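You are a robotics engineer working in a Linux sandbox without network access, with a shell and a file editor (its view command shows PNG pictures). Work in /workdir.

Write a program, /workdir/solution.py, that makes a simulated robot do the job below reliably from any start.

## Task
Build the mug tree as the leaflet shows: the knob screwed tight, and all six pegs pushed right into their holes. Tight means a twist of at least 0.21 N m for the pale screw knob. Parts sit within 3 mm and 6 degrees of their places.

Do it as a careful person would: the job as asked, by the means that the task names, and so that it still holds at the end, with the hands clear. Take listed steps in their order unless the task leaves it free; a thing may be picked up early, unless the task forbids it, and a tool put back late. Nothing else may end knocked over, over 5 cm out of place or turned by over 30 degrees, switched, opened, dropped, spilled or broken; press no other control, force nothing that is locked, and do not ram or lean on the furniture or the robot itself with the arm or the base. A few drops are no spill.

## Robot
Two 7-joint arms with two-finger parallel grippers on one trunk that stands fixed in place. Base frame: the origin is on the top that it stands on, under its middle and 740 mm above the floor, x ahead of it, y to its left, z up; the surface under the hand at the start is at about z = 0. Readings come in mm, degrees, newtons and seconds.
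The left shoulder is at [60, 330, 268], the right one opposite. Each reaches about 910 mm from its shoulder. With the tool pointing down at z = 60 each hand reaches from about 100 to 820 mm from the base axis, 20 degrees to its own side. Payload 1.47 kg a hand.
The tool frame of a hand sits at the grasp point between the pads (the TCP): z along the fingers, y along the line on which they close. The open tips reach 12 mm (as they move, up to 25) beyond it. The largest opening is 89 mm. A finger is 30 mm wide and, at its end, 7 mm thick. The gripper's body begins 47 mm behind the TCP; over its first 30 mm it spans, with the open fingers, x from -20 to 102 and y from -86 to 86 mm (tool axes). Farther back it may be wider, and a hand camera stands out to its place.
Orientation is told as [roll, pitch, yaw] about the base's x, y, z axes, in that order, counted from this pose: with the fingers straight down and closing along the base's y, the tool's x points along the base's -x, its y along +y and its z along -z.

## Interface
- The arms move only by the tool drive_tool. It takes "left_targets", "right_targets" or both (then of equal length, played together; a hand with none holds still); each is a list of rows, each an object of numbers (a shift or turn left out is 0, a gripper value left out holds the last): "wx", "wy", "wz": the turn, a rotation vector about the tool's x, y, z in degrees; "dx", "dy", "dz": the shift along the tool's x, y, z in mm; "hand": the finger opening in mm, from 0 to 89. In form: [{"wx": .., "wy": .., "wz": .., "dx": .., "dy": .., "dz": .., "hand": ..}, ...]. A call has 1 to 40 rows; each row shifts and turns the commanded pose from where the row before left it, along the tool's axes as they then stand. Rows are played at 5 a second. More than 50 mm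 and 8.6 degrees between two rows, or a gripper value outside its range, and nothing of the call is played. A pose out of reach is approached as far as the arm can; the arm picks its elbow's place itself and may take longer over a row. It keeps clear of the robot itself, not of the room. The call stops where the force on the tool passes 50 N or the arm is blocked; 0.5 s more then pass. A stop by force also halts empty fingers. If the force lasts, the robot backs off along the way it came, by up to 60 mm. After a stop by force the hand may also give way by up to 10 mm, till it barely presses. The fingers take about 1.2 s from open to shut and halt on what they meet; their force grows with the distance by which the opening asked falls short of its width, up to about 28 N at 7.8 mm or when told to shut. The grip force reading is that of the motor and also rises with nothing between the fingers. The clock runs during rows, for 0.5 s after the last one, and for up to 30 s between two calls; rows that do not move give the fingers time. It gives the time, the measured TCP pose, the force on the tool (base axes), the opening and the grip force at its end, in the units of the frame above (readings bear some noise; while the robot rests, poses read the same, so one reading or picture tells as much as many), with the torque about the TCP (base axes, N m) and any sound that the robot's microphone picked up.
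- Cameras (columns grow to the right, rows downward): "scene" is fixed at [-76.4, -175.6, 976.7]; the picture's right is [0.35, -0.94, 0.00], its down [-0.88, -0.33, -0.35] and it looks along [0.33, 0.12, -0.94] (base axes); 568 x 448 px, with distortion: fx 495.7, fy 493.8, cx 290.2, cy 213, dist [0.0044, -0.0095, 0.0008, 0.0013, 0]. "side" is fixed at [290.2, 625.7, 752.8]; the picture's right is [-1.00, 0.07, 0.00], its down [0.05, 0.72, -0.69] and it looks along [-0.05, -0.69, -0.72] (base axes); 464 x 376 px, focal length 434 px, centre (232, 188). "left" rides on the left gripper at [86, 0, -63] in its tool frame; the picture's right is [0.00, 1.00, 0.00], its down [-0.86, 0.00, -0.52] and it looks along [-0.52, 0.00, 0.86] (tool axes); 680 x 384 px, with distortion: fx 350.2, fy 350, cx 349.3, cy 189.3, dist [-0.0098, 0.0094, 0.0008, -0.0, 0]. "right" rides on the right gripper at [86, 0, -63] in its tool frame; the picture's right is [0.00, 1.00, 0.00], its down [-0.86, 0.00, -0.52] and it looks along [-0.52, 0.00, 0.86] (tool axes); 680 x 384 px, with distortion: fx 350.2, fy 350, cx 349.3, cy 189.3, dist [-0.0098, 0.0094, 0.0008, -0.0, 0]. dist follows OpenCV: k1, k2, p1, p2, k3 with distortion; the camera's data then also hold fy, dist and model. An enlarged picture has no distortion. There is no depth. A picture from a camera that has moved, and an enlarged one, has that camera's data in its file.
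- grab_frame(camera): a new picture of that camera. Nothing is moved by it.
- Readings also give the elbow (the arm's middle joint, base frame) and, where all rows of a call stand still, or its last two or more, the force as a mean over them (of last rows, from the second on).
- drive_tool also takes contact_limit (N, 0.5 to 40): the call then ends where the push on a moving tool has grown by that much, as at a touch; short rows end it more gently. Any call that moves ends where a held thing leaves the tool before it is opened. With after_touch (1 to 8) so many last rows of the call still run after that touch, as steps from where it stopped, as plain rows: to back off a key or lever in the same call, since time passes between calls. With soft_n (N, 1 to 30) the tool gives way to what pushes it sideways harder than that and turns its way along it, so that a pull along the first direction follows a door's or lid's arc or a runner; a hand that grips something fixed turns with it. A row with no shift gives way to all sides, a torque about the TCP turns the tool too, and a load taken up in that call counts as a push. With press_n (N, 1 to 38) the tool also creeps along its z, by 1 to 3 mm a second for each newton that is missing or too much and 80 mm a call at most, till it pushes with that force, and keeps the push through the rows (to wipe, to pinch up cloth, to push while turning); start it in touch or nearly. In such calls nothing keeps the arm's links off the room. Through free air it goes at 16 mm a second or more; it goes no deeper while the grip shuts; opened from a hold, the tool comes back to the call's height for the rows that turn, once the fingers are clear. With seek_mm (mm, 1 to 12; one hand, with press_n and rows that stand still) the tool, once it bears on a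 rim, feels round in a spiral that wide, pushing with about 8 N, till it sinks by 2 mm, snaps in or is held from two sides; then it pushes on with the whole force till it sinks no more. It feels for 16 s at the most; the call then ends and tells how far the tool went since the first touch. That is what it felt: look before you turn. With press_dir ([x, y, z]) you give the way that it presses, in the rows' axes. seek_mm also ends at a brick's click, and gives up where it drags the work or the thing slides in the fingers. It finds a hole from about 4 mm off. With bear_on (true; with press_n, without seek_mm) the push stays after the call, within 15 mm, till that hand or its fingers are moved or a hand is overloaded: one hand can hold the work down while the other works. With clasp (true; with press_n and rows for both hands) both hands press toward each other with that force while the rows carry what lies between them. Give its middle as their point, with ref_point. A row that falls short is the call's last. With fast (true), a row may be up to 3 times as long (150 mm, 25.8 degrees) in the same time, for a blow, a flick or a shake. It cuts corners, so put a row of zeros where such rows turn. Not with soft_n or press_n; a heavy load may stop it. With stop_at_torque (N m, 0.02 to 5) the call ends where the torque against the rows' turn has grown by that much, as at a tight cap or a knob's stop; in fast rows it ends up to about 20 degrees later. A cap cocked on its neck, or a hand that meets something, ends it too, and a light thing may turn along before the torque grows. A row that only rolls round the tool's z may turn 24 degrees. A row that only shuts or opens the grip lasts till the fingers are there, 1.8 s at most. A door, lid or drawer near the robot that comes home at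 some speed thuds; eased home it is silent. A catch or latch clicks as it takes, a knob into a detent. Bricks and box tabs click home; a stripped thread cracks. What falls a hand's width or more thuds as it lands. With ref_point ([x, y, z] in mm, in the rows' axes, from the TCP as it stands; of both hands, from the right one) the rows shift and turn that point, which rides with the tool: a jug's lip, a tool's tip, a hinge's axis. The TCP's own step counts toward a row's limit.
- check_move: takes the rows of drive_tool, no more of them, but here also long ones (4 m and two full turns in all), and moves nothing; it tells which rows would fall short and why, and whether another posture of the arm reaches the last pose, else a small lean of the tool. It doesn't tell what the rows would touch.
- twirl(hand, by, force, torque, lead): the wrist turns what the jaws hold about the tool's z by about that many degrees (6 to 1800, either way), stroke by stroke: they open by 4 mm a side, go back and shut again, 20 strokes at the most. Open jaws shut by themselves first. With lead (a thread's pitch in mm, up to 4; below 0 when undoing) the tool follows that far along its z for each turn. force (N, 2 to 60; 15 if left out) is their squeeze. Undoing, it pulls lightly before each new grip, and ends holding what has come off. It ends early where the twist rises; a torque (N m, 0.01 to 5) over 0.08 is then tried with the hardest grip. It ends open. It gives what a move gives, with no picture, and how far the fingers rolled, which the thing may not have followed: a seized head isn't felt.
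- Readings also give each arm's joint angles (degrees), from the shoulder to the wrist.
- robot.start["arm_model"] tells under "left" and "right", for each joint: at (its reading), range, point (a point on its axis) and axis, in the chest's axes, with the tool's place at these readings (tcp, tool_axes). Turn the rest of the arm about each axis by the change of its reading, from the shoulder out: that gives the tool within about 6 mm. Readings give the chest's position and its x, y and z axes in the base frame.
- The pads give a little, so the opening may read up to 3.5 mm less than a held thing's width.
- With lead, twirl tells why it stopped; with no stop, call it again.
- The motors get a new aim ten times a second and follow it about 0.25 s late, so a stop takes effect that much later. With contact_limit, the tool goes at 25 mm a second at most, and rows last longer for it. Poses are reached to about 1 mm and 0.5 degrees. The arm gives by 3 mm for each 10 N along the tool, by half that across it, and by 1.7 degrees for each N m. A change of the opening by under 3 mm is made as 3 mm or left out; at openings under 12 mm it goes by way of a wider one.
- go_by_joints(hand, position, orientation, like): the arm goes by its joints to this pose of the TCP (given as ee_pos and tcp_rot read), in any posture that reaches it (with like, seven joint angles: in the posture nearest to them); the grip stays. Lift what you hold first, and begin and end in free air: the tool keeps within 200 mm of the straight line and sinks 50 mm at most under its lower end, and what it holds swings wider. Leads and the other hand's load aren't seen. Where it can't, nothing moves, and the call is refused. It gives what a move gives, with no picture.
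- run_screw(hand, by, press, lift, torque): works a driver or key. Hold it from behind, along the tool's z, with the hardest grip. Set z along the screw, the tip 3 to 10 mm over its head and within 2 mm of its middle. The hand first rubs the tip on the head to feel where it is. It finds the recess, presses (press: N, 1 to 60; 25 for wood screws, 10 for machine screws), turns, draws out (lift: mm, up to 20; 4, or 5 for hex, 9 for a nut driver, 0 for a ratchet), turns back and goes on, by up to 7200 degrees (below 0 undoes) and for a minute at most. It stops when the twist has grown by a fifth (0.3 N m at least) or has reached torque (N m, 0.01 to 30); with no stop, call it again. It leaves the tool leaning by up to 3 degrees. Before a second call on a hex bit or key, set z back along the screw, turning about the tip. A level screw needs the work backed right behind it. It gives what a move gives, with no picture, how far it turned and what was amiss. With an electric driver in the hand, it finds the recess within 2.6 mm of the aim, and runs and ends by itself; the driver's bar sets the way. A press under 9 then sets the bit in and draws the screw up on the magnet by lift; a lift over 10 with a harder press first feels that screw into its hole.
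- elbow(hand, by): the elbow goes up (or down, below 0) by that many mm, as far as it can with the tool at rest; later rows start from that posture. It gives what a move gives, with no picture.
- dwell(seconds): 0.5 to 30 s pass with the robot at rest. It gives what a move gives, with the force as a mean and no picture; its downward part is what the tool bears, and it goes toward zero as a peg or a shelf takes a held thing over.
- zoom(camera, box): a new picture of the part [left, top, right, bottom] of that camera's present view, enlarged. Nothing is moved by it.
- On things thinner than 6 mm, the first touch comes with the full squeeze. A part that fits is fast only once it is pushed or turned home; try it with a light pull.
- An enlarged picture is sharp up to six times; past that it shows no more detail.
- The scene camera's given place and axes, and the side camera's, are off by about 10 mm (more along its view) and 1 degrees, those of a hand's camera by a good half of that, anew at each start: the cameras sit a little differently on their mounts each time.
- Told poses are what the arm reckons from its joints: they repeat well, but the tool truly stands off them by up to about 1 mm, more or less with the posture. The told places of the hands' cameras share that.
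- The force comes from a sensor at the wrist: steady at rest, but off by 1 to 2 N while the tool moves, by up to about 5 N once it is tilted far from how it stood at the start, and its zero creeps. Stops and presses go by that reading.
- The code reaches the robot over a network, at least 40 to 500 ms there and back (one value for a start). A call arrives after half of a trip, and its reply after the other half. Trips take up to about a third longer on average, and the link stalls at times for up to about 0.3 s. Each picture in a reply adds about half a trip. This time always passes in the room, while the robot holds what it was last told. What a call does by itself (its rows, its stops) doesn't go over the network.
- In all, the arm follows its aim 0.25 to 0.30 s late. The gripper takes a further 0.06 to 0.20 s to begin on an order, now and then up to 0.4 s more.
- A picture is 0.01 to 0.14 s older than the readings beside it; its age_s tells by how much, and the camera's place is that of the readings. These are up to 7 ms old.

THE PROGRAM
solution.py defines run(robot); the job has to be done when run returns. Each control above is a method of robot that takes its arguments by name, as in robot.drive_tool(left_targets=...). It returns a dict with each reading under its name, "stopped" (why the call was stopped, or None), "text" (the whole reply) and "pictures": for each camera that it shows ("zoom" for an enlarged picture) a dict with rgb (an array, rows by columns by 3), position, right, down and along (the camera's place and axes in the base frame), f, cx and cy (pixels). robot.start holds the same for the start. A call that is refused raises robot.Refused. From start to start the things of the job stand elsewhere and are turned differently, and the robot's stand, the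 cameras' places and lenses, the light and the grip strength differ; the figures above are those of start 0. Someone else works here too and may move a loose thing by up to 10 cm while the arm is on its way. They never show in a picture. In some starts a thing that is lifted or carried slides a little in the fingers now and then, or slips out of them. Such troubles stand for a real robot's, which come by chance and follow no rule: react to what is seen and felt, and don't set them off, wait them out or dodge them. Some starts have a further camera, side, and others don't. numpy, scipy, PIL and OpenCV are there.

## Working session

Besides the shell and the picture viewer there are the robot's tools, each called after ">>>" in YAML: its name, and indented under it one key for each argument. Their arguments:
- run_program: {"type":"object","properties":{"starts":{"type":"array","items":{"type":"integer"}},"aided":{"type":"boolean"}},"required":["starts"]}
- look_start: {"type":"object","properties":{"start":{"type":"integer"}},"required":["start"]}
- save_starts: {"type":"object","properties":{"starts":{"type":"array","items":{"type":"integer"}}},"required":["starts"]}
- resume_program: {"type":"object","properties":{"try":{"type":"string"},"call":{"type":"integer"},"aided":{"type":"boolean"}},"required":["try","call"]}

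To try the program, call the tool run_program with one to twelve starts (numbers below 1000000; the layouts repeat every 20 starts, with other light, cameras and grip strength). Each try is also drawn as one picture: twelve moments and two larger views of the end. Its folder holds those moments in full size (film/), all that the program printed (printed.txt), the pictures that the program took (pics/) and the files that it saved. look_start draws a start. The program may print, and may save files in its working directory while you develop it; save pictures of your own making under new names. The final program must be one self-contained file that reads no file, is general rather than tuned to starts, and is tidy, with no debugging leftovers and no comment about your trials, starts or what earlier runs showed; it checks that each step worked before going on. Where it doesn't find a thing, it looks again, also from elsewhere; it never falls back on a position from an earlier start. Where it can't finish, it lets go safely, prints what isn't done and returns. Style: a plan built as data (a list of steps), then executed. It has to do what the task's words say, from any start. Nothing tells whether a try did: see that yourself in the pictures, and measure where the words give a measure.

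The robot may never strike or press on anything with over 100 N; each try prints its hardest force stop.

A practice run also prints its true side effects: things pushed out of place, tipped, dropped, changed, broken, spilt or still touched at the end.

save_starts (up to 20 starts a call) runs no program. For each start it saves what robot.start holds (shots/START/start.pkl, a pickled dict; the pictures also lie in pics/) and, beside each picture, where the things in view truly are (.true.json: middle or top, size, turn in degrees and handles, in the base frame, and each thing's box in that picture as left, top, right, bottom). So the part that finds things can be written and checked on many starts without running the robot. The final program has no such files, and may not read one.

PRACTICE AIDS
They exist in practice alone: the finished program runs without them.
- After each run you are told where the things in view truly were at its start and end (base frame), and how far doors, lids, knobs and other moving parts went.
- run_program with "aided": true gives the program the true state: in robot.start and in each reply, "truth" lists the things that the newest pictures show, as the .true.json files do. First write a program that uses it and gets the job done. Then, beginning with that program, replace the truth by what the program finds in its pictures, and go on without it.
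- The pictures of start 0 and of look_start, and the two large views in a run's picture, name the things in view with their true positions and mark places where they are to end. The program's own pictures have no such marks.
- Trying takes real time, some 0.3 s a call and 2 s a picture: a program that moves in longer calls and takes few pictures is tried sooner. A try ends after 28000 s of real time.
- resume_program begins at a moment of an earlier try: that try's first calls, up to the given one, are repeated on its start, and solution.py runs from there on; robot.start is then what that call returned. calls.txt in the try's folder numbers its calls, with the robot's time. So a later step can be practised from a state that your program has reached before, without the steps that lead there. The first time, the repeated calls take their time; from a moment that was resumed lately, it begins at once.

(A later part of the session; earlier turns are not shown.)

```bash
cd /workdir && ls runs | tail -8 && wc -l src/*.py && cat src/60_tree.py
```

```text
027_start216
027_start217
027_start218
027_start219
028_start105
028_start208
028_start211
028_start231
   122 src/00_head.py
   301 src/10_arm.py
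   485 src/20_vision.py
   229 src/25_find.py
   149 src/30_room.py
   241 src/40_bench.py
   313 src/50_hands.py
   461 src/60_tree.py
    42 src/70_plan.py
  2343 total


# ---------------------------------------------------------------- building

SEATS = {"lower hub": 98.0, "spacer": 148.0, "upper hub": 200.0, "collar": 250.0, "knob": 270.0}
THREAD_START, PITCH = 279.5, 1.25
TIGHT, AMPLY_TIGHT = 0.27, 0.38  # N m
PEG_DEPTH = 22.0
SCOOP = [(-7, -3), (-3, -2.8), (-1, 0), (0.5, 1.5), (6, 1), (14, 0)]  # depth and rise of a peg's end on its way in
HOLD_FORCE, FOOT_FORCE = 12.0, 20.0
TURN_STROKE, TURN_FOLLOWED = 60.0, 0.88  # the pads creep on the knob, so the tree follows only this share of a stroke
ROD_NUDGES = [np.zeros(3), *heading(np.arange(45, 360, 90)), *1.8 * heading(np.arange(0, 360, 90))]
PEG_NUDGES = [(0, 0), (1.8, 0), (-1.8, 0), (3.6, 0), (0, 1), (-3.6, 0), (1.8, 1)]  # along the line of sight, and down


def peg_frame(hub_frame, angle, depth, roll=0.0):
    """A peg whose end is this deep in a hub's hole; with no roll, its x points down."""
    mouth = hub_frame @ upright(0, angle) @ pose(hole(0.0)[0], rotation([0, 90 - HOLE_RISE, 0]))
    return mouth @ upright(-UP * depth, roll)


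class Builder(Hands):
    """The steps of the leaflet. Each may be called again after trouble, and then goes on from where things are."""

    def __init__(self, robot):
        super().__init__(robot)
        self.filled = []
        self.swapped = False

    def hand_for(self, place):
        """The arm nearer to a place, or the other one if the two have had to change roles."""
        return sorted(self.rig.arms, key=lambda arm: norm(arm.linkage.shoulder - place))[self.swapped]

    def bearing_to(self, arm):
        return bearing(arm.linkage.shoulder - self.bench.foot.place)

    # ---- parts on the rod

    def threadings(self, load, seat, yaws, sixths=0):
        """Ways to look at the rod from two sides, to slide a load down it, to screw it by sixths and to withdraw."""
        manoeuvres = []
        for yaw in yaws:
            above, *seated = (upright(self.bench.foot.place + UP * z, yaw - turn) @ inverse(load.frame)
                              for z, turn in [(ROD.height + SAG, 0)] + [(seat, 60 * k) for k in range(sixths + 1)])
            manoeuvres.append([above @ pose([0, 40, 0]), above @ pose([0, -40, 0]), above, *seated, withdrawn(seated[-1])])
        return Choices(manoeuvres, self.bench.tree)

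    def thread(self, arm, seat, yaw):
        """Brings the arm's load over the rod's tip and lowers it to its seat."""
        sideways = arm.aim[:3, 1]

        def over_tip(offset):
            return upright(self.bench.foot.place + UP * ROD.height + offset, yaw) @ inverse(arm.load.frame)

        arm.steer(over_tip(UP * 22))
        arm.steer(over_tip(UP * 11), contact_limit=8)
        for nudge in ROD_NUDGES:
            arm.steer(over_tip(UP * 4 + nudge), contact_limit=8)
            if self.sink(arm, max(seat, ROD.height - 6), 3) < 3:
                break
            arm.move(shifted(arm.aim, UP * 8))
            self.measure_load(arm)
        else:
            arm.move(shifted(arm.aim, UP * 20))
            raise Trouble(f"the {arm.load.shape.name} misses the rod")
        for tilt in (0, 0, 2, -4, 6, -8):
            if arm.carried.place[2] < seat + 12:
                break
            if tilt:
                arm.move(turned(rotation(sideways * tilt), arm.carried.place + UP * 8) @ arm.aim)
            if self.sink(arm, seat, 10) >= 12:
                with contextlib.suppress(Misheld):
                    self.measure_load(arm)

    def sight_rod(self, arm, choices):
        """Takes the load to the rod and sees both of them from two sides. Returns the yaw that the load is to have."""
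        bench = self.bench
        _, aside, above, *_ = choices.manoeuvres[self.go(arm, choices)]
        yaw = arm.load.moved(above).yaw
        views = [self.measure_load(arm)]
        sag = ROD.height + SAG - arm.carried.place[2]
        for goal in (arm.aim, aside):
            arm.move(shifted(goal, UP * sag))
        views.append(self.measure_load(arm))
        if arm.load.shape is HUB and bench.hubs:
            arm.load = measure_holes(views[1].in_tool_frame(), arm.load, 15) or arm.load
        bench.measure_tree(views, [bench.rod, *bench.stack[-1:]], 9)
        return yaw

    @staticmethod
    def sink(arm, height, step):
        """Lowers the load a little past this height, or till it meets something. Returns how far short it is."""
        arm.move(shifted(arm.aim, UP * (height - 4 - arm.carried.place[2])), step, contact_limit=8)
        return arm.carried.place[2] - height

    def stack(self, shape, seat):
        """Slides a part down the rod; a second hub with its holes between those of the first."""
        bench = self.bench
        second_hub = shape is HUB and bench.hubs
        yaws = bench.hubs[0].yaw + np.array([60, 180, 300]) if second_hub else np.arange(0, 360, 20)
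        arm = self.fetch(shape, self.free_arms, lambda _, load: self.threadings(load, seat, yaws))
        yaw = self.sight_rod(arm, self.threadings(arm.load, seat, yaws))
        with contextlib.suppress(Slipped):  # what slips out over the rod may well land on its seat
            self.thread(arm, seat, yaw)
        arm.release(GRIPS[shape].opening)
        arm.move(withdrawn(arm.aim), 25)
        part = Thing(shape, upright(bench.foot.place + UP * seat, yaw))
        view = self.see_seated(arm, part)
        bench.stack.append(part)
        if shape is HUB:
            part.frame = upright(part.place, (bench.measure_hub(view, part, 2, 60) or part).yaw)
        if second_hub:
            self.stagger_hubs(arm)

    def see_seated(self, arm, part):
        """A view that shows the part on its seat. In doubt, the arm looks from other sides too."""
        start = arm.aim
        for turn in (0, 40, -40):
            aside = turned(rotation(UP * turn), part.place) @ start
            if turn == 0 or self.travel(arm, Choices([[aside] * 2])) is not None:
                view = self.cameras[arm].look(part.middle, 130)
                found = fit([view], [part], (2, 2, 2, 0, 0, 0), None, self.bench.tree, 3, holes=False)
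                if conviction(view, part, found.agreement) > 1.15:
                    return view
        raise Lost(f"the {part.shape.name} is not on its seat")

    def stagger_hubs(self, arm):
        """Turns the upper hub till its holes lie midway between those of the lower one."""
        bench, grip = self.bench, GRIPS[HUB]
        for _ in range(3):
            for hub in bench.hubs:
                seen = bench.measure_hub(self.cameras[arm].look(hub.middle, 85), hub, 3, 60) or hub
                hub.frame = upright(hub.place, seen.yaw)
            lower, upper = bench.hubs
            error = wrap(upper.yaw - lower.yaw - 60, 120)
            if abs(error) < 1.2:
                return
            grasp = grip.at(upper, bearing(arm.aim[:3, 2]))
            arm.steer(backed(grasp, 15))
            arm.steer(grasp, contact_limit=5)
            arm.set_fingers(0)
            turn = turned(rotation(-UP * error), upper.place)
            lifted = shifted(arm.aim, UP * 2.5)
            swing_round = [turned(rotation(-UP * part), upper.place) @ lifted for part in np.linspace(0, error, 9)]
            arm.follow(np.array([lifted, *swing_round, turn @ lifted, turn @ shifted(arm.aim, UP * 0.5)]))
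            upper.frame = turn @ upper.frame
            arm.release(grip.opening)
            arm.move(withdrawn(arm.aim), 25)

    # ---- the knob

    def start_knob(self):
        """Sets the knob on the rod's end and gives it the first turn."""
        def choices(_, load):
            return self.threadings(load, THREAD_START, np.arange(0, 360, 20), 4)

        arm = self.fetch(KNOB, self.free_arms, choices)
        free = arm.force[2]
        self.thread(arm, THREAD_START, self.sight_rod(arm, choices(arm, arm.load)))
        place, start = arm.carried.place, arm.aim
        angles = np.arange(0, arm.roll_room(1), ROW_TURN)
        arm.follow(np.array([shifted(turned(rotation(-UP * a), place) @ start, -UP * (2 + PITCH * a / 360))
                             for a in angles]), pushing=True)
        if not self.holds_fast(arm, free):
            arm.move(shifted(arm.aim, UP * 25), 10)
            raise Trouble("the knob has not caught its thread")
        height = THREAD_START - PITCH * angles[-1] / 360
        self.bench.stack.append(Thing(KNOB, upright(self.bench.foot.place + UP * height)))
        arm.release(GRIPS[KNOB].opening)
        arm.duty = "screwing"

    @staticmethod
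    def holds_fast(arm, free):
        """Pulls lightly upward, and tells whether the load resists; `free` is the upward force in free air."""
        for _ in range(6):
            arm.move(shifted(arm.aim, UP * 2), pushing=True)
            if free - arm.force[2] > 3:
                arm.move(shifted(arm.aim, -UP * 2), pushing=True)
                return True
        return False

    def arm_on(self, duty):
        return next((arm for arm in self.rig.arms if arm.duty == duty), None)

    def over_knob(self, arm):
        """Sees where the knob is, and returns the grasp of it that keeps the hand's turn."""
        knob = self.bench.stack[-1]
        self.bench.measure_tree([self.cameras[arm].look(knob.middle, 120)], self.bench.stack[-3:], 8)
        return GRIPS[KNOB].at(knob, bearing(-arm.aim[:3, 0]))

    def reach_for_knob(self, arm, duty):
        """Brings the open fingers round the knob, with the camera on the side away from the other arm."""
        knob, yaws = self.bench.stack[-1], np.arange(0, 360, 15)
        grasps = [GRIPS[KNOB].at(knob, yaw) for yaw in yaws]
        manoeuvres = [[backed(grasp, 65), grasp, grasp @ upright(0, -TURN_STROKE), grasp] for grasp in grasps]
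        costs = 0.25 * np.maximum(np.abs(wrap(yaws - self.bearing_to(self.rig.other(arm)))) - 50, 0)
        self.go(arm, Choices(manoeuvres, [self.bench.rod, *self.bench.stack[-2:]], costs), GRIPS[KNOB].opening)
        grasp = self.over_knob(arm)
        arm.steer(backed(grasp, 42))
        if arm.steer(grasp, contact_limit=5) and not arm.is_at(grasp):
            arm.move(backed(arm.aim, 65))
            raise Lost("something is in the way to the knob")
        arm.duty = duty

    def press_foot(self, arm):
        """Holds the foot down with both fingertips on its disc."""
        foot = self.bench.foot
        presses = [pose_with([15 * np.sign(lean), 0, fingertip_reach(60)],
                             foot.place + heading(side) * 58 + UP * 19, attitude(side + 180 * (lean > 0), lean))
                   for lean in (35, 43, -56, -68) for side in range(0, 360, 15)]
        manoeuvres = [[backed(shifted(press, UP * 12), 70), shifted(press, UP * 12), press] for press in presses]
        _, above, press = manoeuvres[self.go(arm, Choices(manoeuvres, [foot]), 60)]
        arm.steer(above, contact_limit=5)
        touched = arm.steer(shifted(press, -UP * 6), 4, contact_limit=4)
        arm.duty = "pressing"
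        if not touched or not arm.is_at(press, 7, 4):
            self.stand_off(arm)
            raise Lost("the foot is not under the fingers")
        arm.bear_down(FOOT_FORCE)

    def stand_off(self, arm):
        """Ends the arm's duty at the tree and takes it off."""
        if arm.duty == "pressing":
            arm.move(shifted(arm.aim, UP * 18), 10)
        elif arm.duty in ("screwing", "holding"):
            arm.set_fingers(GRIPS[KNOB].opening)
        else:
            return
        arm.duty = None
        arm.move(backed(arm.aim, 70))

    def tighten_knob(self):
        """Runs the knob down stroke by stroke while the other hand holds the foot, and twists it tight."""
        knob, arm = self.bench.stack[-1], self.arm_on("screwing")
        if arm is None:
            arm = self.hand_for(knob.place)
            self.reach_for_knob(arm, "screwing")
        arm.steer(self.over_knob(arm))
        self.press_foot(self.rig.other(arm))
        for _ in range(12):
            arm.roll(-arm.roll_room(-1), 44)
            before, room = arm.aim[2, 3], arm.roll_room(1)
            stopped = arm.roll(room, 0, lead=PITCH, stop_at_torque=0.12)
            height = max(knob.place[2] + arm.aim[2, 3] - before, SEATS["knob"])
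            knob.frame = upright(self.bench.foot.place + UP * height)
            twist = self.twist(arm) if stopped and "torque" in stopped else 0.0
            if twist >= TIGHT:
                print(f"The knob is tightened to {twist:.2f} N m.")
                knob.frame = upright(self.bench.foot.place + UP * SEATS["knob"])
                self.stand_off(arm)
                self.stand_off(self.rig.other(arm))
                self.swapped = False
                return
        raise Trouble("the knob does not get tight")

    @staticmethod
    def twist(arm):
        """Takes a new grip and turns by little steps till the twist is ample or the pads slip. Returns the twist."""
        arm.roll(-min(90, arm.roll_room(-1)), 44)
        zero, most = arm.twist, 0.0
        for _ in range(9):
            arm.roll(6, 0, 2.5, pushing=True)
            most = max(most, arm.twist - zero)
            if most > AMPLY_TIGHT:
                break
        return most

    # ---- pegs

    def insertions(self, load, hub_frames, angles, costs):
        """Ways to bring a peg into any of these holes; best with the fingers over and under it."""
        load = load.facing_camera()
        end_in_sight = load.axis[2] < -0.6 and load.axis[0] < 0.25
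        rolls = np.array([90, -90, 70, -70, 110, -110, 45, -45, 0] if end_in_sight else [])
        manoeuvres = [[peg_frame(frame, angle, depth, roll) @ inverse(load.frame) for depth in (-52, PEG_DEPTH, -55)]
                      for frame, angle in zip(hub_frames, angles) for roll in rolls]
        return Choices(manoeuvres, self.bench.stack[:-1], np.add.outer(costs, np.abs(np.abs(rolls) - 90) / 10).ravel())

    def present_hole(self, arm, hub, load):
        """Has the other hand turn the tree till a free hole of this hub is in the arm's reach, and hold it."""
        bench, holder = self.bench, self.rig.other(arm)
        fresh = holder.duty != "holding"
        if fresh:
            self.reach_for_knob(holder, "holding")
            self.shift_tree(holder, bench.roomier())
        options = [(angle, turn) for angle in HOLE_BEARINGS if (hub, angle) not in self.filled
                   for turn in range(0, 300, 20) if abs(wrap(hub.yaw + angle - turn - self.bearing_to(arm))) < 80]
        angles, turns = np.array(options).T
        frames = [hub.frame @ upright(0, -turn) for turn in turns]
        choices = self.insertions(load, frames, angles, 2 * (turns > 0) + turns / 30)
        routes = Planner(arm, bench, GRIPS[PEG].width, load).routes(choices, away=bench.pegs)
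        if not routes:
            raise NoWay("no hole can be reached")
        angle, turn = options[routes[0].choice * len(options) // len(choices.manoeuvres)]
        if turn or fresh:
            self.turn_tree(holder, turn)
        return angle

    def shift_tree(self, arm, shift):
        """Carries the tree this far by its knob, just clear of the table."""
        if norm(shift) > 0:
            start = arm.aim
            arm.set_fingers(0)
            arm.move(shifted(start, UP * 6), 3)
            arm.move(shifted(start, UP * 6 + shift), 6, contact_limit=8)
            arm.move(shifted(arm.aim, -UP * 6), 3, pushing=True)
            self.bench.move_tree(pose((arm.pose[:3, 3] - start[:3, 3]) * [1, 1, 0]))

    def turn_tree(self, arm, angle):
        """Turns the tree on the table by its knob, the way that tightens it, and then holds it down."""
        bench, other = self.bench, self.rig.other(arm)
        if Obstacles([(*bench.foot.place[:2], 112, 110, 450)]).gap(other.balls()).min() < 5:
            self.park(other)
        arm.set_fingers(GRIPS[KNOB].opening)
        arm.steer(self.over_knob(arm))
        strokes = int(np.ceil(angle / TURN_FOLLOWED / TURN_STROKE))
        for _ in range(strokes):
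            arm.roll(-angle / TURN_FOLLOWED / strokes, 46)
            arm.roll(angle / TURN_FOLLOWED / strokes, 0, 8)
        bench.move_tree(turned(rotation(-UP * angle), bench.foot.place))
        if strokes and bench.pegs:
            bench.measure_turn(self.cameras[arm].look())
        if abs(arm.set_fingers(0) - GRIPS[KNOB].width) > 4:
            raise Lost("the knob is not in the fingers")
        arm.bear_down(HOLD_FORCE)

    def take_peg(self, hub):
        """Gets a peg into one hand and a free hole of this hub into its reach. Returns the arm and the hole."""
        arm = self.carrier(PEG)
        if arm:
            return arm, self.present_hole(arm, hub, arm.load)
        pegs = [thing for thing in self.bench.loose if thing.shape is PEG]
        if not pegs:
            raise Lost("no peg is to be seen")
        arm = self.hand_for(np.mean([peg.place for peg in pegs], 0))
        self.stand_off(arm)
        if arm.crooked:
            self.park(arm)
        lean = 0 if any(peg.upright for peg in pegs) else -42
        model = Thing(PEG, standing(PEG) if lean == 0 else lying(PEG, 0))
        angle = self.present_hole(arm, hub, model.moved(inverse(GRIPS[PEG].at(model, 0, lean))))
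        return self.fetch(PEG, [arm], lambda _, load: self.insertions(load, [hub.frame], [angle], [0])), angle

    def sight_hole(self, arm, hub, angle, shift, turn):
        """Sees the hub past the peg in the fingers, and returns its frame. The tree is taken to go with it."""
        view = self.cameras[arm].look(apply(hub.frame, heading(angle) * 15 + UP * 25), 80)
        seen = self.bench.measure_hub(view, hub, shift, turn, [arm.carried])
        if seen is None:
            raise Lost("the hole is not to be seen")
        level = np.array([1, 1, 0])
        self.bench.move_tree(upright(seen.place * level, seen.yaw) @ inverse(upright(hub.place * level, hub.yaw)))
        return seen.frame

    def line_up(self, arm, hub, angle, roll):
        """Brings the peg just before its hole, and returns the frame of the hub as it is seen from there."""
        self.measure_load(arm, 100)
        goal = peg_frame(self.sight_hole(arm, hub, angle, 8, 60), angle, -22, roll) @ inverse(arm.load.frame)
        if not arm.is_at(goal, 60, 15):
            raise Misjudged("the peg and its hole are far out of line")
        arm.steer(goal, 10)
        self.measure_load(arm, 100)
        return self.sight_hole(arm, hub, angle, 2, 4)

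    @staticmethod
    def push_in(arm, mouth, roll):
        """Scoops the peg's end into the hole that has this frame and pushes it home. Returns whether it got there.

        A peg that is held a little askew binds early, so it is home only when a push with a new grip gains nothing.
        """
        def depth():
            return (mouth[:3, 3] - arm.carried.place) @ axis

        def push_to(deep, step, limit):
            return arm.move(shifted(arm.aim, -axis * (deep - depth())), step, contact_limit=limit, pushing=True)

        axis = mouth[:3, 2]
        path = np.array([mouth @ upright([-rise, 0, -deep], roll) @ inverse(arm.load.frame) for deep, rise in SCOOP])
        arm.steer(path[0], 10)
        free, reached = arm.force, -np.inf
        scoop = resample(arm.aim, arm.aim @ inverse(arm.pose) @ path, 1.5)
        if arm.follow(scoop, contact_limit=7, pushing=True) and -2.5 < depth() < 10:
            push_to(14, 1.5, 7)
        for _ in range(5 if depth() > 4 else 0):
            resists = push_to(max(depth(), PEG_DEPTH) + 4, 3, 13) or (arm.force - free) @ axis > 3
            if resists and (depth() < reached + 1.2 or reached > PEG_DEPTH + 1):
                return True
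            reached = depth()
            if not 11 < reached < PEG_DEPTH + 8:
                break
            arm.regrip(GRIPS[PEG].least_opening)
        arm.move(shifted(arm.aim, axis * (30 + depth())), 8)
        return False

    def fit_peg(self, level):
        """Takes a peg and pushes it right into a free hole of the lower (0) or the upper (1) hub."""
        hub = self.bench.hubs[level]
        arm, angle = self.take_peg(hub)
        arm.load = arm.load.facing_camera()
        choices = self.insertions(arm.load, [hub.frame], [angle], [0])
        start = choices.manoeuvres[self.go(arm, choices)][0] @ arm.load.frame
        roll = bearing((inverse(peg_frame(hub.frame, angle, 0)) @ start)[:3, 0])
        for farther, down in PEG_NUDGES:
            mouth = peg_frame(self.line_up(arm, hub, angle, roll), angle, 0)
            sight = unit(arm.carried.place - apply(arm.pose, CAMERA_PLACE))
            if self.push_in(arm, shifted(mouth, sight * farther + mouth[:3, 0] * down), roll):
                break
        else:
            raise Trouble("the peg does not go into its hole")
        arm.release(GRIPS[PEG].opening)
        arm.move(backed(arm.aim, 75), 20)
        peg = Thing(PEG, mouth @ pose(-UP * PEG_DEPTH))
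        self.see_peg_home(arm, peg)
        self.bench.pegs.append(peg)
        self.filled.append((hub, angle))

    def see_peg_home(self, arm, peg):
        """Looks at a peg that has been let go, and presses on its head with shut fingertips if it stands proud."""
        start = arm.aim
        home = pose_with(UP * fingertip_reach(0), apply(peg.frame, UP * PEG.height), start[:3, :3])
        for allowed in (2.0, 3.0, 3.0):
            proud = self.bench.measure_seated_peg(self.cameras[arm].look(apply(peg.frame, UP * 50), 110), peg)
            if proud is None:
                raise Lost("the peg is not in its hole")
            if proud < allowed:
                return
            arm.move(shifted(home, peg.axis * (proud + 15)))
            arm.set_fingers(0)
            arm.steer(shifted(home, -peg.axis * 6), 2, contact_limit=12)
            arm.move(shifted(home, peg.axis * 15), 10)
            arm.set_fingers(GRIPS[PEG].opening)
            arm.move(start)

    # ---- trouble and the end

    def recover(self, troubles):
        """Gets ready to try a step again after these troubles."""
        trouble = troubles[-1]
        again = sum(type(other) is type(trouble) for other in troubles) > 1
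        if isinstance(trouble, Misjudged):
            return
        for arm in self.rig.arms:
            self.stand_off(arm)
        if isinstance(trouble, NoWay):
            self.swapped ^= len(self.bench.stack) == 5
        if isinstance(trouble, Misheld) or again and not isinstance(trouble, Lost):
            self.empty_hands()
        if isinstance(trouble, Lost) or again and isinstance(trouble, NoWay):
            self.survey()

    def empty_hands(self):
        for arm in self.rig.arms:
            if arm.load:
                self.set_down(arm, self.stands(arm.carried))

    def withdraw(self):
        """Lets go of the tree, sets down what is still held, and takes both hands away."""
        for arm in self.rig.arms:
            self.stand_off(arm)
        self.empty_hands()
        for arm in self.rig.arms:
            self.park(arm)
```

```bash
cd /workdir && cat src/10_arm.py && cat src/70_plan.py && cat dev/sab4.py
```

```text
# ---------------------------------------------------------------- arms

ROW_SHIFT, ROW_TURN, ROWS_A_CALL = 45.0, 8.0, 40
WIDE_OPEN, EMPTY = 89.0, 4.0
STRAIGHT_ELBOW = 24.0
CAMERA_PLACE = np.array([86.0, 0.0, -63.0])
CAMERA_AXES = rotation([0.0, -31.218, 0.0]) @ rotation(UP * 90)
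LINK_BALLS = np.array([  # a hinge joint (origin and y), a roll joint (z), then x, y, z and the radius
    (1, 2, 0, 0, 0, 64), (1, 2, 0, 68, 5, 60), (1, 2, 0, 66, 108, 64), (1, 2, 0, 0, 125, 56), (3, 2, -52, 0, -80, 54),
    (3, 2, -8, 32, -6, 58), (3, 4, 0, -68, 0, 60), (3, 4, -66, -66, 68, 62), (3, 4, -78, 0, 85, 56),
    (3, 4, -78, 0, 165, 52), (5, 4, 0, -18, -105, 52), (5, 4, 0, -48, -18, 58), (5, 6, 0, 0, 0, 56),
    (5, 6, -62, 0, -2, 58)], float)


def fingertip_reach(opening):
    """How far the fingertips stand beyond the TCP; they swing on links of 55 mm."""
    return np.sqrt(55.0 ** 2 - (opening / 2 - 8.93) ** 2) - 31.5


def hand_balls(opening):
    """Balls (x, y, z, radius in the tool frame) that cover a hand."""
    half, tip = opening / 2, fingertip_reach(opening)
    balls = [(87, 0, -68, 24), (54, 0, -96, 16), (0, 0, -68, 21), (0, 0, -140, 44), (0, 0, -185, 48), (0, 0, -245, 58),
             (-42, 0, -95, 18), (-42, 0, -109, 18)]
    for s in (-1, 1):
        balls += [(x, s * (half + 3.5), tip - 4, 4.5) for x in (-11, 0, 11)]
        balls += [(x, s * (half + 6), tip - 21, 8) for x in (-7, 7)]
        balls += [(0, s * (half + 12), tip - 40, 15), (0, s * (half + 25), tip - 60, 17),
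                  (0, s * 32, -68, 21), (0, s * 18, -103, 37)]
    return np.array(balls, float)


def line(start, goal, count):
    """Poses along the straight way from start to goal, without the start."""
    s = np.arange(1, count + 1)[:, None] / count
    path = np.tile(np.eye(4), (count, 1, 1))
    path[:, :3, 3] = start[:3, 3] + s * (goal[:3, 3] - start[:3, 3])
    path[:, :3, :3] = rotation(s * rotation_vector(goal[:3, :3] @ start[:3, :3].T)) @ start[:3, :3]
    return path


def lengths(start, path):
    """The shift and the turn of each step of a path."""
    before = np.concatenate([start[None], path[:-1]])
    turn = rotation_vector(path[:, :3, :3] @ before[:, :3, :3].transpose(0, 2, 1))
    return norm(path[:, :3, 3] - before[:, :3, 3]), norm(turn)


def resample(start, path, step=ROW_SHIFT, turn=ROW_TURN):
    """The same way in steps of at most this size, with a gentle start and end."""
    shifts, turns = lengths(start, path)
    run = np.r_[0, np.cumsum(np.maximum(shifts / step, turns / turn) + 1e-9)]
    ease = min(0.3, run[-1] / 2) if run[-1] * np.max(step) > 30 else 0.0
    marks = np.linspace(ease, run[-1] - ease, int(np.ceil(run[-1] - 2 * ease)) + 1)
    marks = np.r_[marks, run[-1]] if ease else marks[1:]
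    poses = np.concatenate([start[None], path])
    index = np.clip(np.searchsorted(run, marks) - 1, 0, len(path) - 1)
    s = ((marks - run[index]) / (run[index + 1] - run[index]))[:, None]
    a, b = poses[index], poses[index + 1]
    out = a.copy()
    out[:, :3, 3] += s * (b[:, :3, 3] - a[:, :3, 3])
    out[:, :3, :3] = rotation(s * rotation_vector(b[:, :3, :3] @ a[:, :3, :3].transpose(0, 2, 1))) @ a[:, :3, :3]
    return out


def rows_for(start, path, opening=None):
    """A path as rows of drive_tool."""
    rows = []
    for before, after in zip([start, *path], path):
        step = inverse(before) @ after
        values = np.r_[step[:3, 3], rotation_vector(step[:3, :3])]
        rows.append({key: round(float(v), 4) for key, v in zip(("dx", "dy", "dz", "wx", "wy", "wz"), values)})
        if opening is not None:
            rows[-1]["hand"] = float(opening)
    return rows


class Linkage:
    """The joints of one arm. Works on many postures at once."""

    def __init__(self, start, side):
        model = start["arm_model"][side]
        chest = pose(start["chest position"], np.array(start["chest axes"]).T)
        self.zero = np.array(model["at"])
        self.low, self.high = np.array(model["range"], float).T
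        self.points = apply(chest, model["point"])
        self.axes = unit(np.array(model["axis"]) @ chest[:3, :3].T)
        self.tool = chest @ pose(model["tcp"], np.array(model["tool_axes"]).T)
        self.shoulder = self.points[1]
        self.skew = np.cross(np.eye(3), self.axes[:, None])

    def forward(self, joints):
        """The tool's poses, and a point on each joint's axis and its direction."""
        angle = np.radians(joints - self.zero)[..., None, None]
        turns = np.eye(3) + np.sin(angle) * self.skew + (1 - np.cos(angle)) * (self.skew @ self.skew)
        R, t = np.tile(np.eye(3), (len(joints), 1, 1)), np.zeros((len(joints), 3))
        points, axes = np.empty((2, len(joints), 7, 3))
        for i in range(7):
            points[:, i], axes[:, i] = R @ self.points[i] + t, R @ self.axes[i]
            R = R @ turns[:, i]
            t = points[:, i] - R @ self.points[i]
        T = np.tile(np.eye(4), (len(joints), 1, 1))
        T[:, :3, :3], T[:, :3, 3] = R @ self.tool[:3, :3], R @ self.tool[:3, 3] + t
        return T, points, axes

    def follow(self, joints, paths):
        """The postures along paths, by least joint motion as the robot does it, and how far each falls short."""
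        joints = np.tile(np.asarray(joints, float), (len(paths), 1))
        joints[:, 3] = np.maximum(joints[:, 3], STRAIGHT_ELBOW + 4)
        postures, short = [], []
        for goal in paths.transpose(1, 0, 2, 3):
            for _ in range(3):
                T, points, axes = self.forward(joints)
                turn = np.radians(rotation_vector(goal[:, :3, :3] @ T[:, :3, :3].transpose(0, 2, 1)))
                error = np.c_[(goal[:, :3, 3] - T[:, :3, 3]) / 300, turn]
                J = np.concatenate([np.cross(axes, T[:, None, :3, 3] - points) / 300, axes], -1)
                step = J @ np.linalg.solve(J.transpose(0, 2, 1) @ J + 1e-4 * np.eye(6), error[..., None])
                step = np.degrees(step[..., 0])
                joints = np.clip(joints + step / np.maximum(norm(step)[:, None] / 30, 1), self.low, self.high)
            postures.append(joints)
            short.append(300 * norm(error))
        return np.stack(postures, 1), np.stack(short, 1)

    def slack(self, joints):
        """How far the joint that is nearest to an end of its range is from it."""
        return np.minimum(np.minimum(joints - self.low, self.high - joints).min(-1), joints[..., 3] - STRAIGHT_ELBOW)

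    def balls(self, joints):
        """Balls that cover the arm from the shoulder to the wrist. The left arm is the right one's mirror image."""
        _, points, axes = self.forward(joints)
        hinge, roll = LINK_BALLS[:, :2].T.astype(int)
        y, z = (axes[:, joint] * np.sign(self.axes[0, 2]) for joint in (hinge, roll))
        frames = np.stack([np.cross(axes[:, hinge], z), y, z], 2)
        centres = points[:, hinge] + np.einsum("nkij,ki->nkj", frames, LINK_BALLS[:, 2:5])
        return np.concatenate([centres, np.broadcast_to(LINK_BALLS[:, 5:], centres.shape[:2] + (1,))], -1)


class Arm:
    """One arm: its readings, the pose it was last told to take, and its moves.

    `load` is the thing in its fingers, in the tool frame. `duty` tells what keeps it where it is, if anything.
    """

    def __init__(self, rig, side):
        self.rig, self.side = rig, side
        self.linkage = Linkage(rig.robot.start, side)
        self.aim = self.pose
        self.load = self.duty = None

    def reading(self, name):
        return np.array(self.rig.readings[f"{self.side}_{name}"], float)

    @property
    def pose(self):
        R = Rotation.from_euler("xyz", self.reading("tcp_rot"), degrees=True).as_matrix()
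        return pose(self.reading("ee_pos"), R @ FINGERS_DOWN)

    @property
    def joints(self):
        return self.reading("joint angles")

    @property
    def opening(self):
        return float(self.reading("opening"))

    @property
    def force(self):
        return self.reading("contact_force")

    @property
    def twist(self):
        return -float(self.reading("ft_torque") @ self.pose[:3, 2])

    @property
    def carried(self):
        """The load in the base frame."""
        return self.load.moved(self.pose)

    def balls(self):
        """Balls that cover the arm, the hand and its load as they stand."""
        hand = np.concatenate([hand_balls(self.opening)] + ([self.load.balls()] if self.load else []))
        return np.r_[np.c_[apply(self.pose, hand[:, :3]), hand[:, 3]], self.linkage.balls(self.joints[None])[0]]

    def drive(self, rows, **options):
        """Plays rows, and makes sure that the load is still there. Returns the robot's reply."""
        opening = self.opening
        reply = self.rig.call("drive_tool", **{f"{self.side}_targets": rows}, **options)
        if self.load and self.opening < max(opening - 3, EMPTY):
            self.rig.call("dwell", seconds=1.0)
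            if self.opening < EMPTY:
                name, self.load, self.aim = self.load.shape.name, None, self.pose
                raise Slipped(f"the {name} slipped out of the fingers")
        return reply

    def follow(self, path, opening=None, pushing=False, **options):
        """Drives along poses. Returns why the robot stopped short, or None.

        A tool that is `pushing` is meant to stand off its aim.
        """
        for first in range(0, len(path), ROWS_A_CALL):
            part = path[first:first + ROWS_A_CALL]
            reply = self.drive(rows_for(self.aim, part, opening), **options)
            if not (pushing or reply["stopped"] or self.is_at(part[-1])):  # the arm may only be late
                self.rig.call("dwell", seconds=1.5)
            on_course = pushing or self.is_at(part[-1])
            self.aim = part[-1] if on_course and not reply["stopped"] else self.pose
            if reply["stopped"]:
                return reply["stopped"]
        return None

    def is_at(self, T, shift=4.0, turn=2.0):
        return bool((np.ravel(lengths(self.pose, T[None])) < (shift, turn)).all())

    def move(self, goal, step=ROW_SHIFT, **options):
        return self.follow(resample(self.aim, goal[None], step), **options)

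    def steer(self, goal, step=ROW_SHIFT, **options):
        """Moves by as much as the measured pose is off the goal, which makes up for friction in the joints."""
        return self.move(goal @ inverse(self.pose) @ self.aim, step, **options)

    def roll(self, angle, opening, step=23.5, lead=0.0, **options):
        """Sets the fingers, then turns about the tool's z, going along it by `lead` for each full turn."""
        parts = np.linspace(0, angle, int(np.ceil(abs(angle) / step)) + 1)
        return self.follow(np.array([self.aim @ upright(UP * lead * a / 360, a) for a in parts]), opening, **options)

    def roll_room(self, way):
        """How far the tool can still roll that way (+1 or -1) before the wrist nears its end."""
        path = np.array([self.aim @ upright(0, way * angle) for angle in range(0, 361, 10)])
        wrist = np.abs(self.linkage.follow(self.joints, path[None])[0][0, :, 6])
        beyond = (wrist[1:] > self.linkage.high[6] - 12) & (np.diff(wrist) >= 0)
        return 10.0 * np.argmax(np.r_[beyond, True])

    def rest(self, rows=3):
        """Stands still, which gives the force as a mean."""
        self.follow(np.array([self.aim] * rows), pushing=True)
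        return self.force

    def set_fingers(self, opening):
        self.follow(self.aim[None], opening, pushing=True)
        return self.opening

    def regrip(self, opening):
        """Stops pushing, lets go of a load that is held up by something else, and shuts the fingers on it anew."""
        self.move(self.pose, pushing=True)
        self.set_fingers(opening)
        self.set_fingers(0)

    def release(self, opening):
        self.load = self.duty = None
        self.set_fingers(opening)

    def bear_down(self, force):
        """Presses straight down, and goes on doing so while the other hand works."""
        self.drive([{"dz": 0.0}] * 2, press_n=force, press_dir=(-self.pose[2, :3]).tolist(), bear_on=True)
        self.aim = self.pose

    @property
    def crooked(self):
        """Whether the elbow has wandered far to one side, as it does over many moves."""
        return abs(self.joints[2]) > 25

    def straighten(self):
        """Brings a crooked arm back to a plain posture at the same pose. Needs free air round it."""
        if self.crooked and not self.load:
            plain = np.array([0, -35, 0, 120, 0, 90, self.joints[6]])
            start = self.linkage.forward(plain[None])[0][0]
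            like = self.linkage.follow(plain, line(start, self.aim, 12)[None])[0][0, -1]
            with contextlib.suppress(Trouble):
                self.rig.call("go_by_joints", hand=self.side, position=self.reading("ee_pos").tolist(),
                              orientation=self.reading("tcp_rot").tolist(), like=like.tolist())
            self.aim = self.pose

    def can_follow(self, path):
        """Asks the robot itself, which knows its own body best."""
        rows = rows_for(self.aim, resample(self.aim, path, 100, 20)[:ROWS_A_CALL])
        try:
            return "would fall short" not in self.rig.robot.check_move(**{f"{self.side}_targets": rows})["text"]
        except self.rig.robot.Refused:
            return True


class Rig:
    """The robot with its newest readings."""

    def __init__(self, robot):
        self.robot = robot
        self.readings = dict(robot.start)
        self.arms = [Arm(self, side) for side in ("left", "right")]

    def call(self, control, **arguments):
        try:
            reply = getattr(self.robot, control)(**arguments)
        except self.robot.Refused as refusal:
            raise Trouble(f"{control} was refused: {refusal}") from refusal
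        self.readings.update(reply)
        return reply

    def other(self, arm):
        return self.arms[arm is self.arms[0]]


# ---------------------------------------------------------------- the plan

TRIES = 12
PLAN = [
    ("find the parts", Builder.survey, [(KNOB,)]),
    ("lower hub onto the rod", Builder.stack, [HUB, SEATS["lower hub"]]),
    ("long spacer onto the rod", Builder.stack, [SPACER, SEATS["spacer"]]),
    ("upper hub onto the rod, its holes between the lower ones", Builder.stack, [HUB, SEATS["upper hub"]]),
    ("short collar onto the rod", Builder.stack, [COLLAR, SEATS["collar"]]),
    ("knob onto its thread", Builder.start_knob, []),
    ("knob tight", Builder.tighten_knob, []),
    *[(f"lower peg {number}", Builder.fit_peg, [0]) for number in (1, 2, 3)],
    *[(f"upper peg {number}", Builder.fit_peg, [1]) for number in (1, 2, 3)],
    ("hands clear", Builder.withdraw, []),
]


def carry_out(builder, name, action, arguments):
    """Does one step, trying again after trouble. Returns whether it is done."""
    troubles = []
    while len(troubles) < TRIES:
        try:
            if troubles:
                builder.recover(troubles)
            action(builder, *arguments)
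            return True
        except Trouble as trouble:
            troubles.append(trouble)
            print(f"{name}: {trouble}")
    return False


def run(robot):
    builder = Builder(robot)
    for number, step in enumerate(PLAN):
        if not carry_out(builder, *step):
            carry_out(builder, *PLAN[-1])
            print("Not done:", "; ".join(name for name, _, _ in PLAN[number:-1]) or step[0])
            return
    print("The mug tree is built.")


# ======== dev: logs both arms while the knob is tightened, and ends after that
_call4 = Rig.call
def call4(self, control, **k):
    r = _call4(self, control, **k)
    for a in self.arms:
        if a.duty == 'pressing' and control == 'drive_tool':
            o = self.other(a)
            LOG('      PRESS', a.side[0], a.pose[:3, 3], 'F', a.force, '| knob hand', o.pose[:3, 3], 'F', o.force, 'tw%.2f' % o.twist, 'o', o.opening)
    return r
Rig.call = call4
_off = Builder.stand_off
def off4(self, arm):
    if arm.duty == 'pressing':
        self.cameras[arm].look(); LOG('TRUE', [(t['name'].split()[-1], t['centre'], t['yaw']) for t in _S['truth'] if 'foot' in t['name']], 'thought', self.bench.foot.place)
    return _off(self, arm)
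Builder.stand_off = off4
PLAN[7:-1] = []
```

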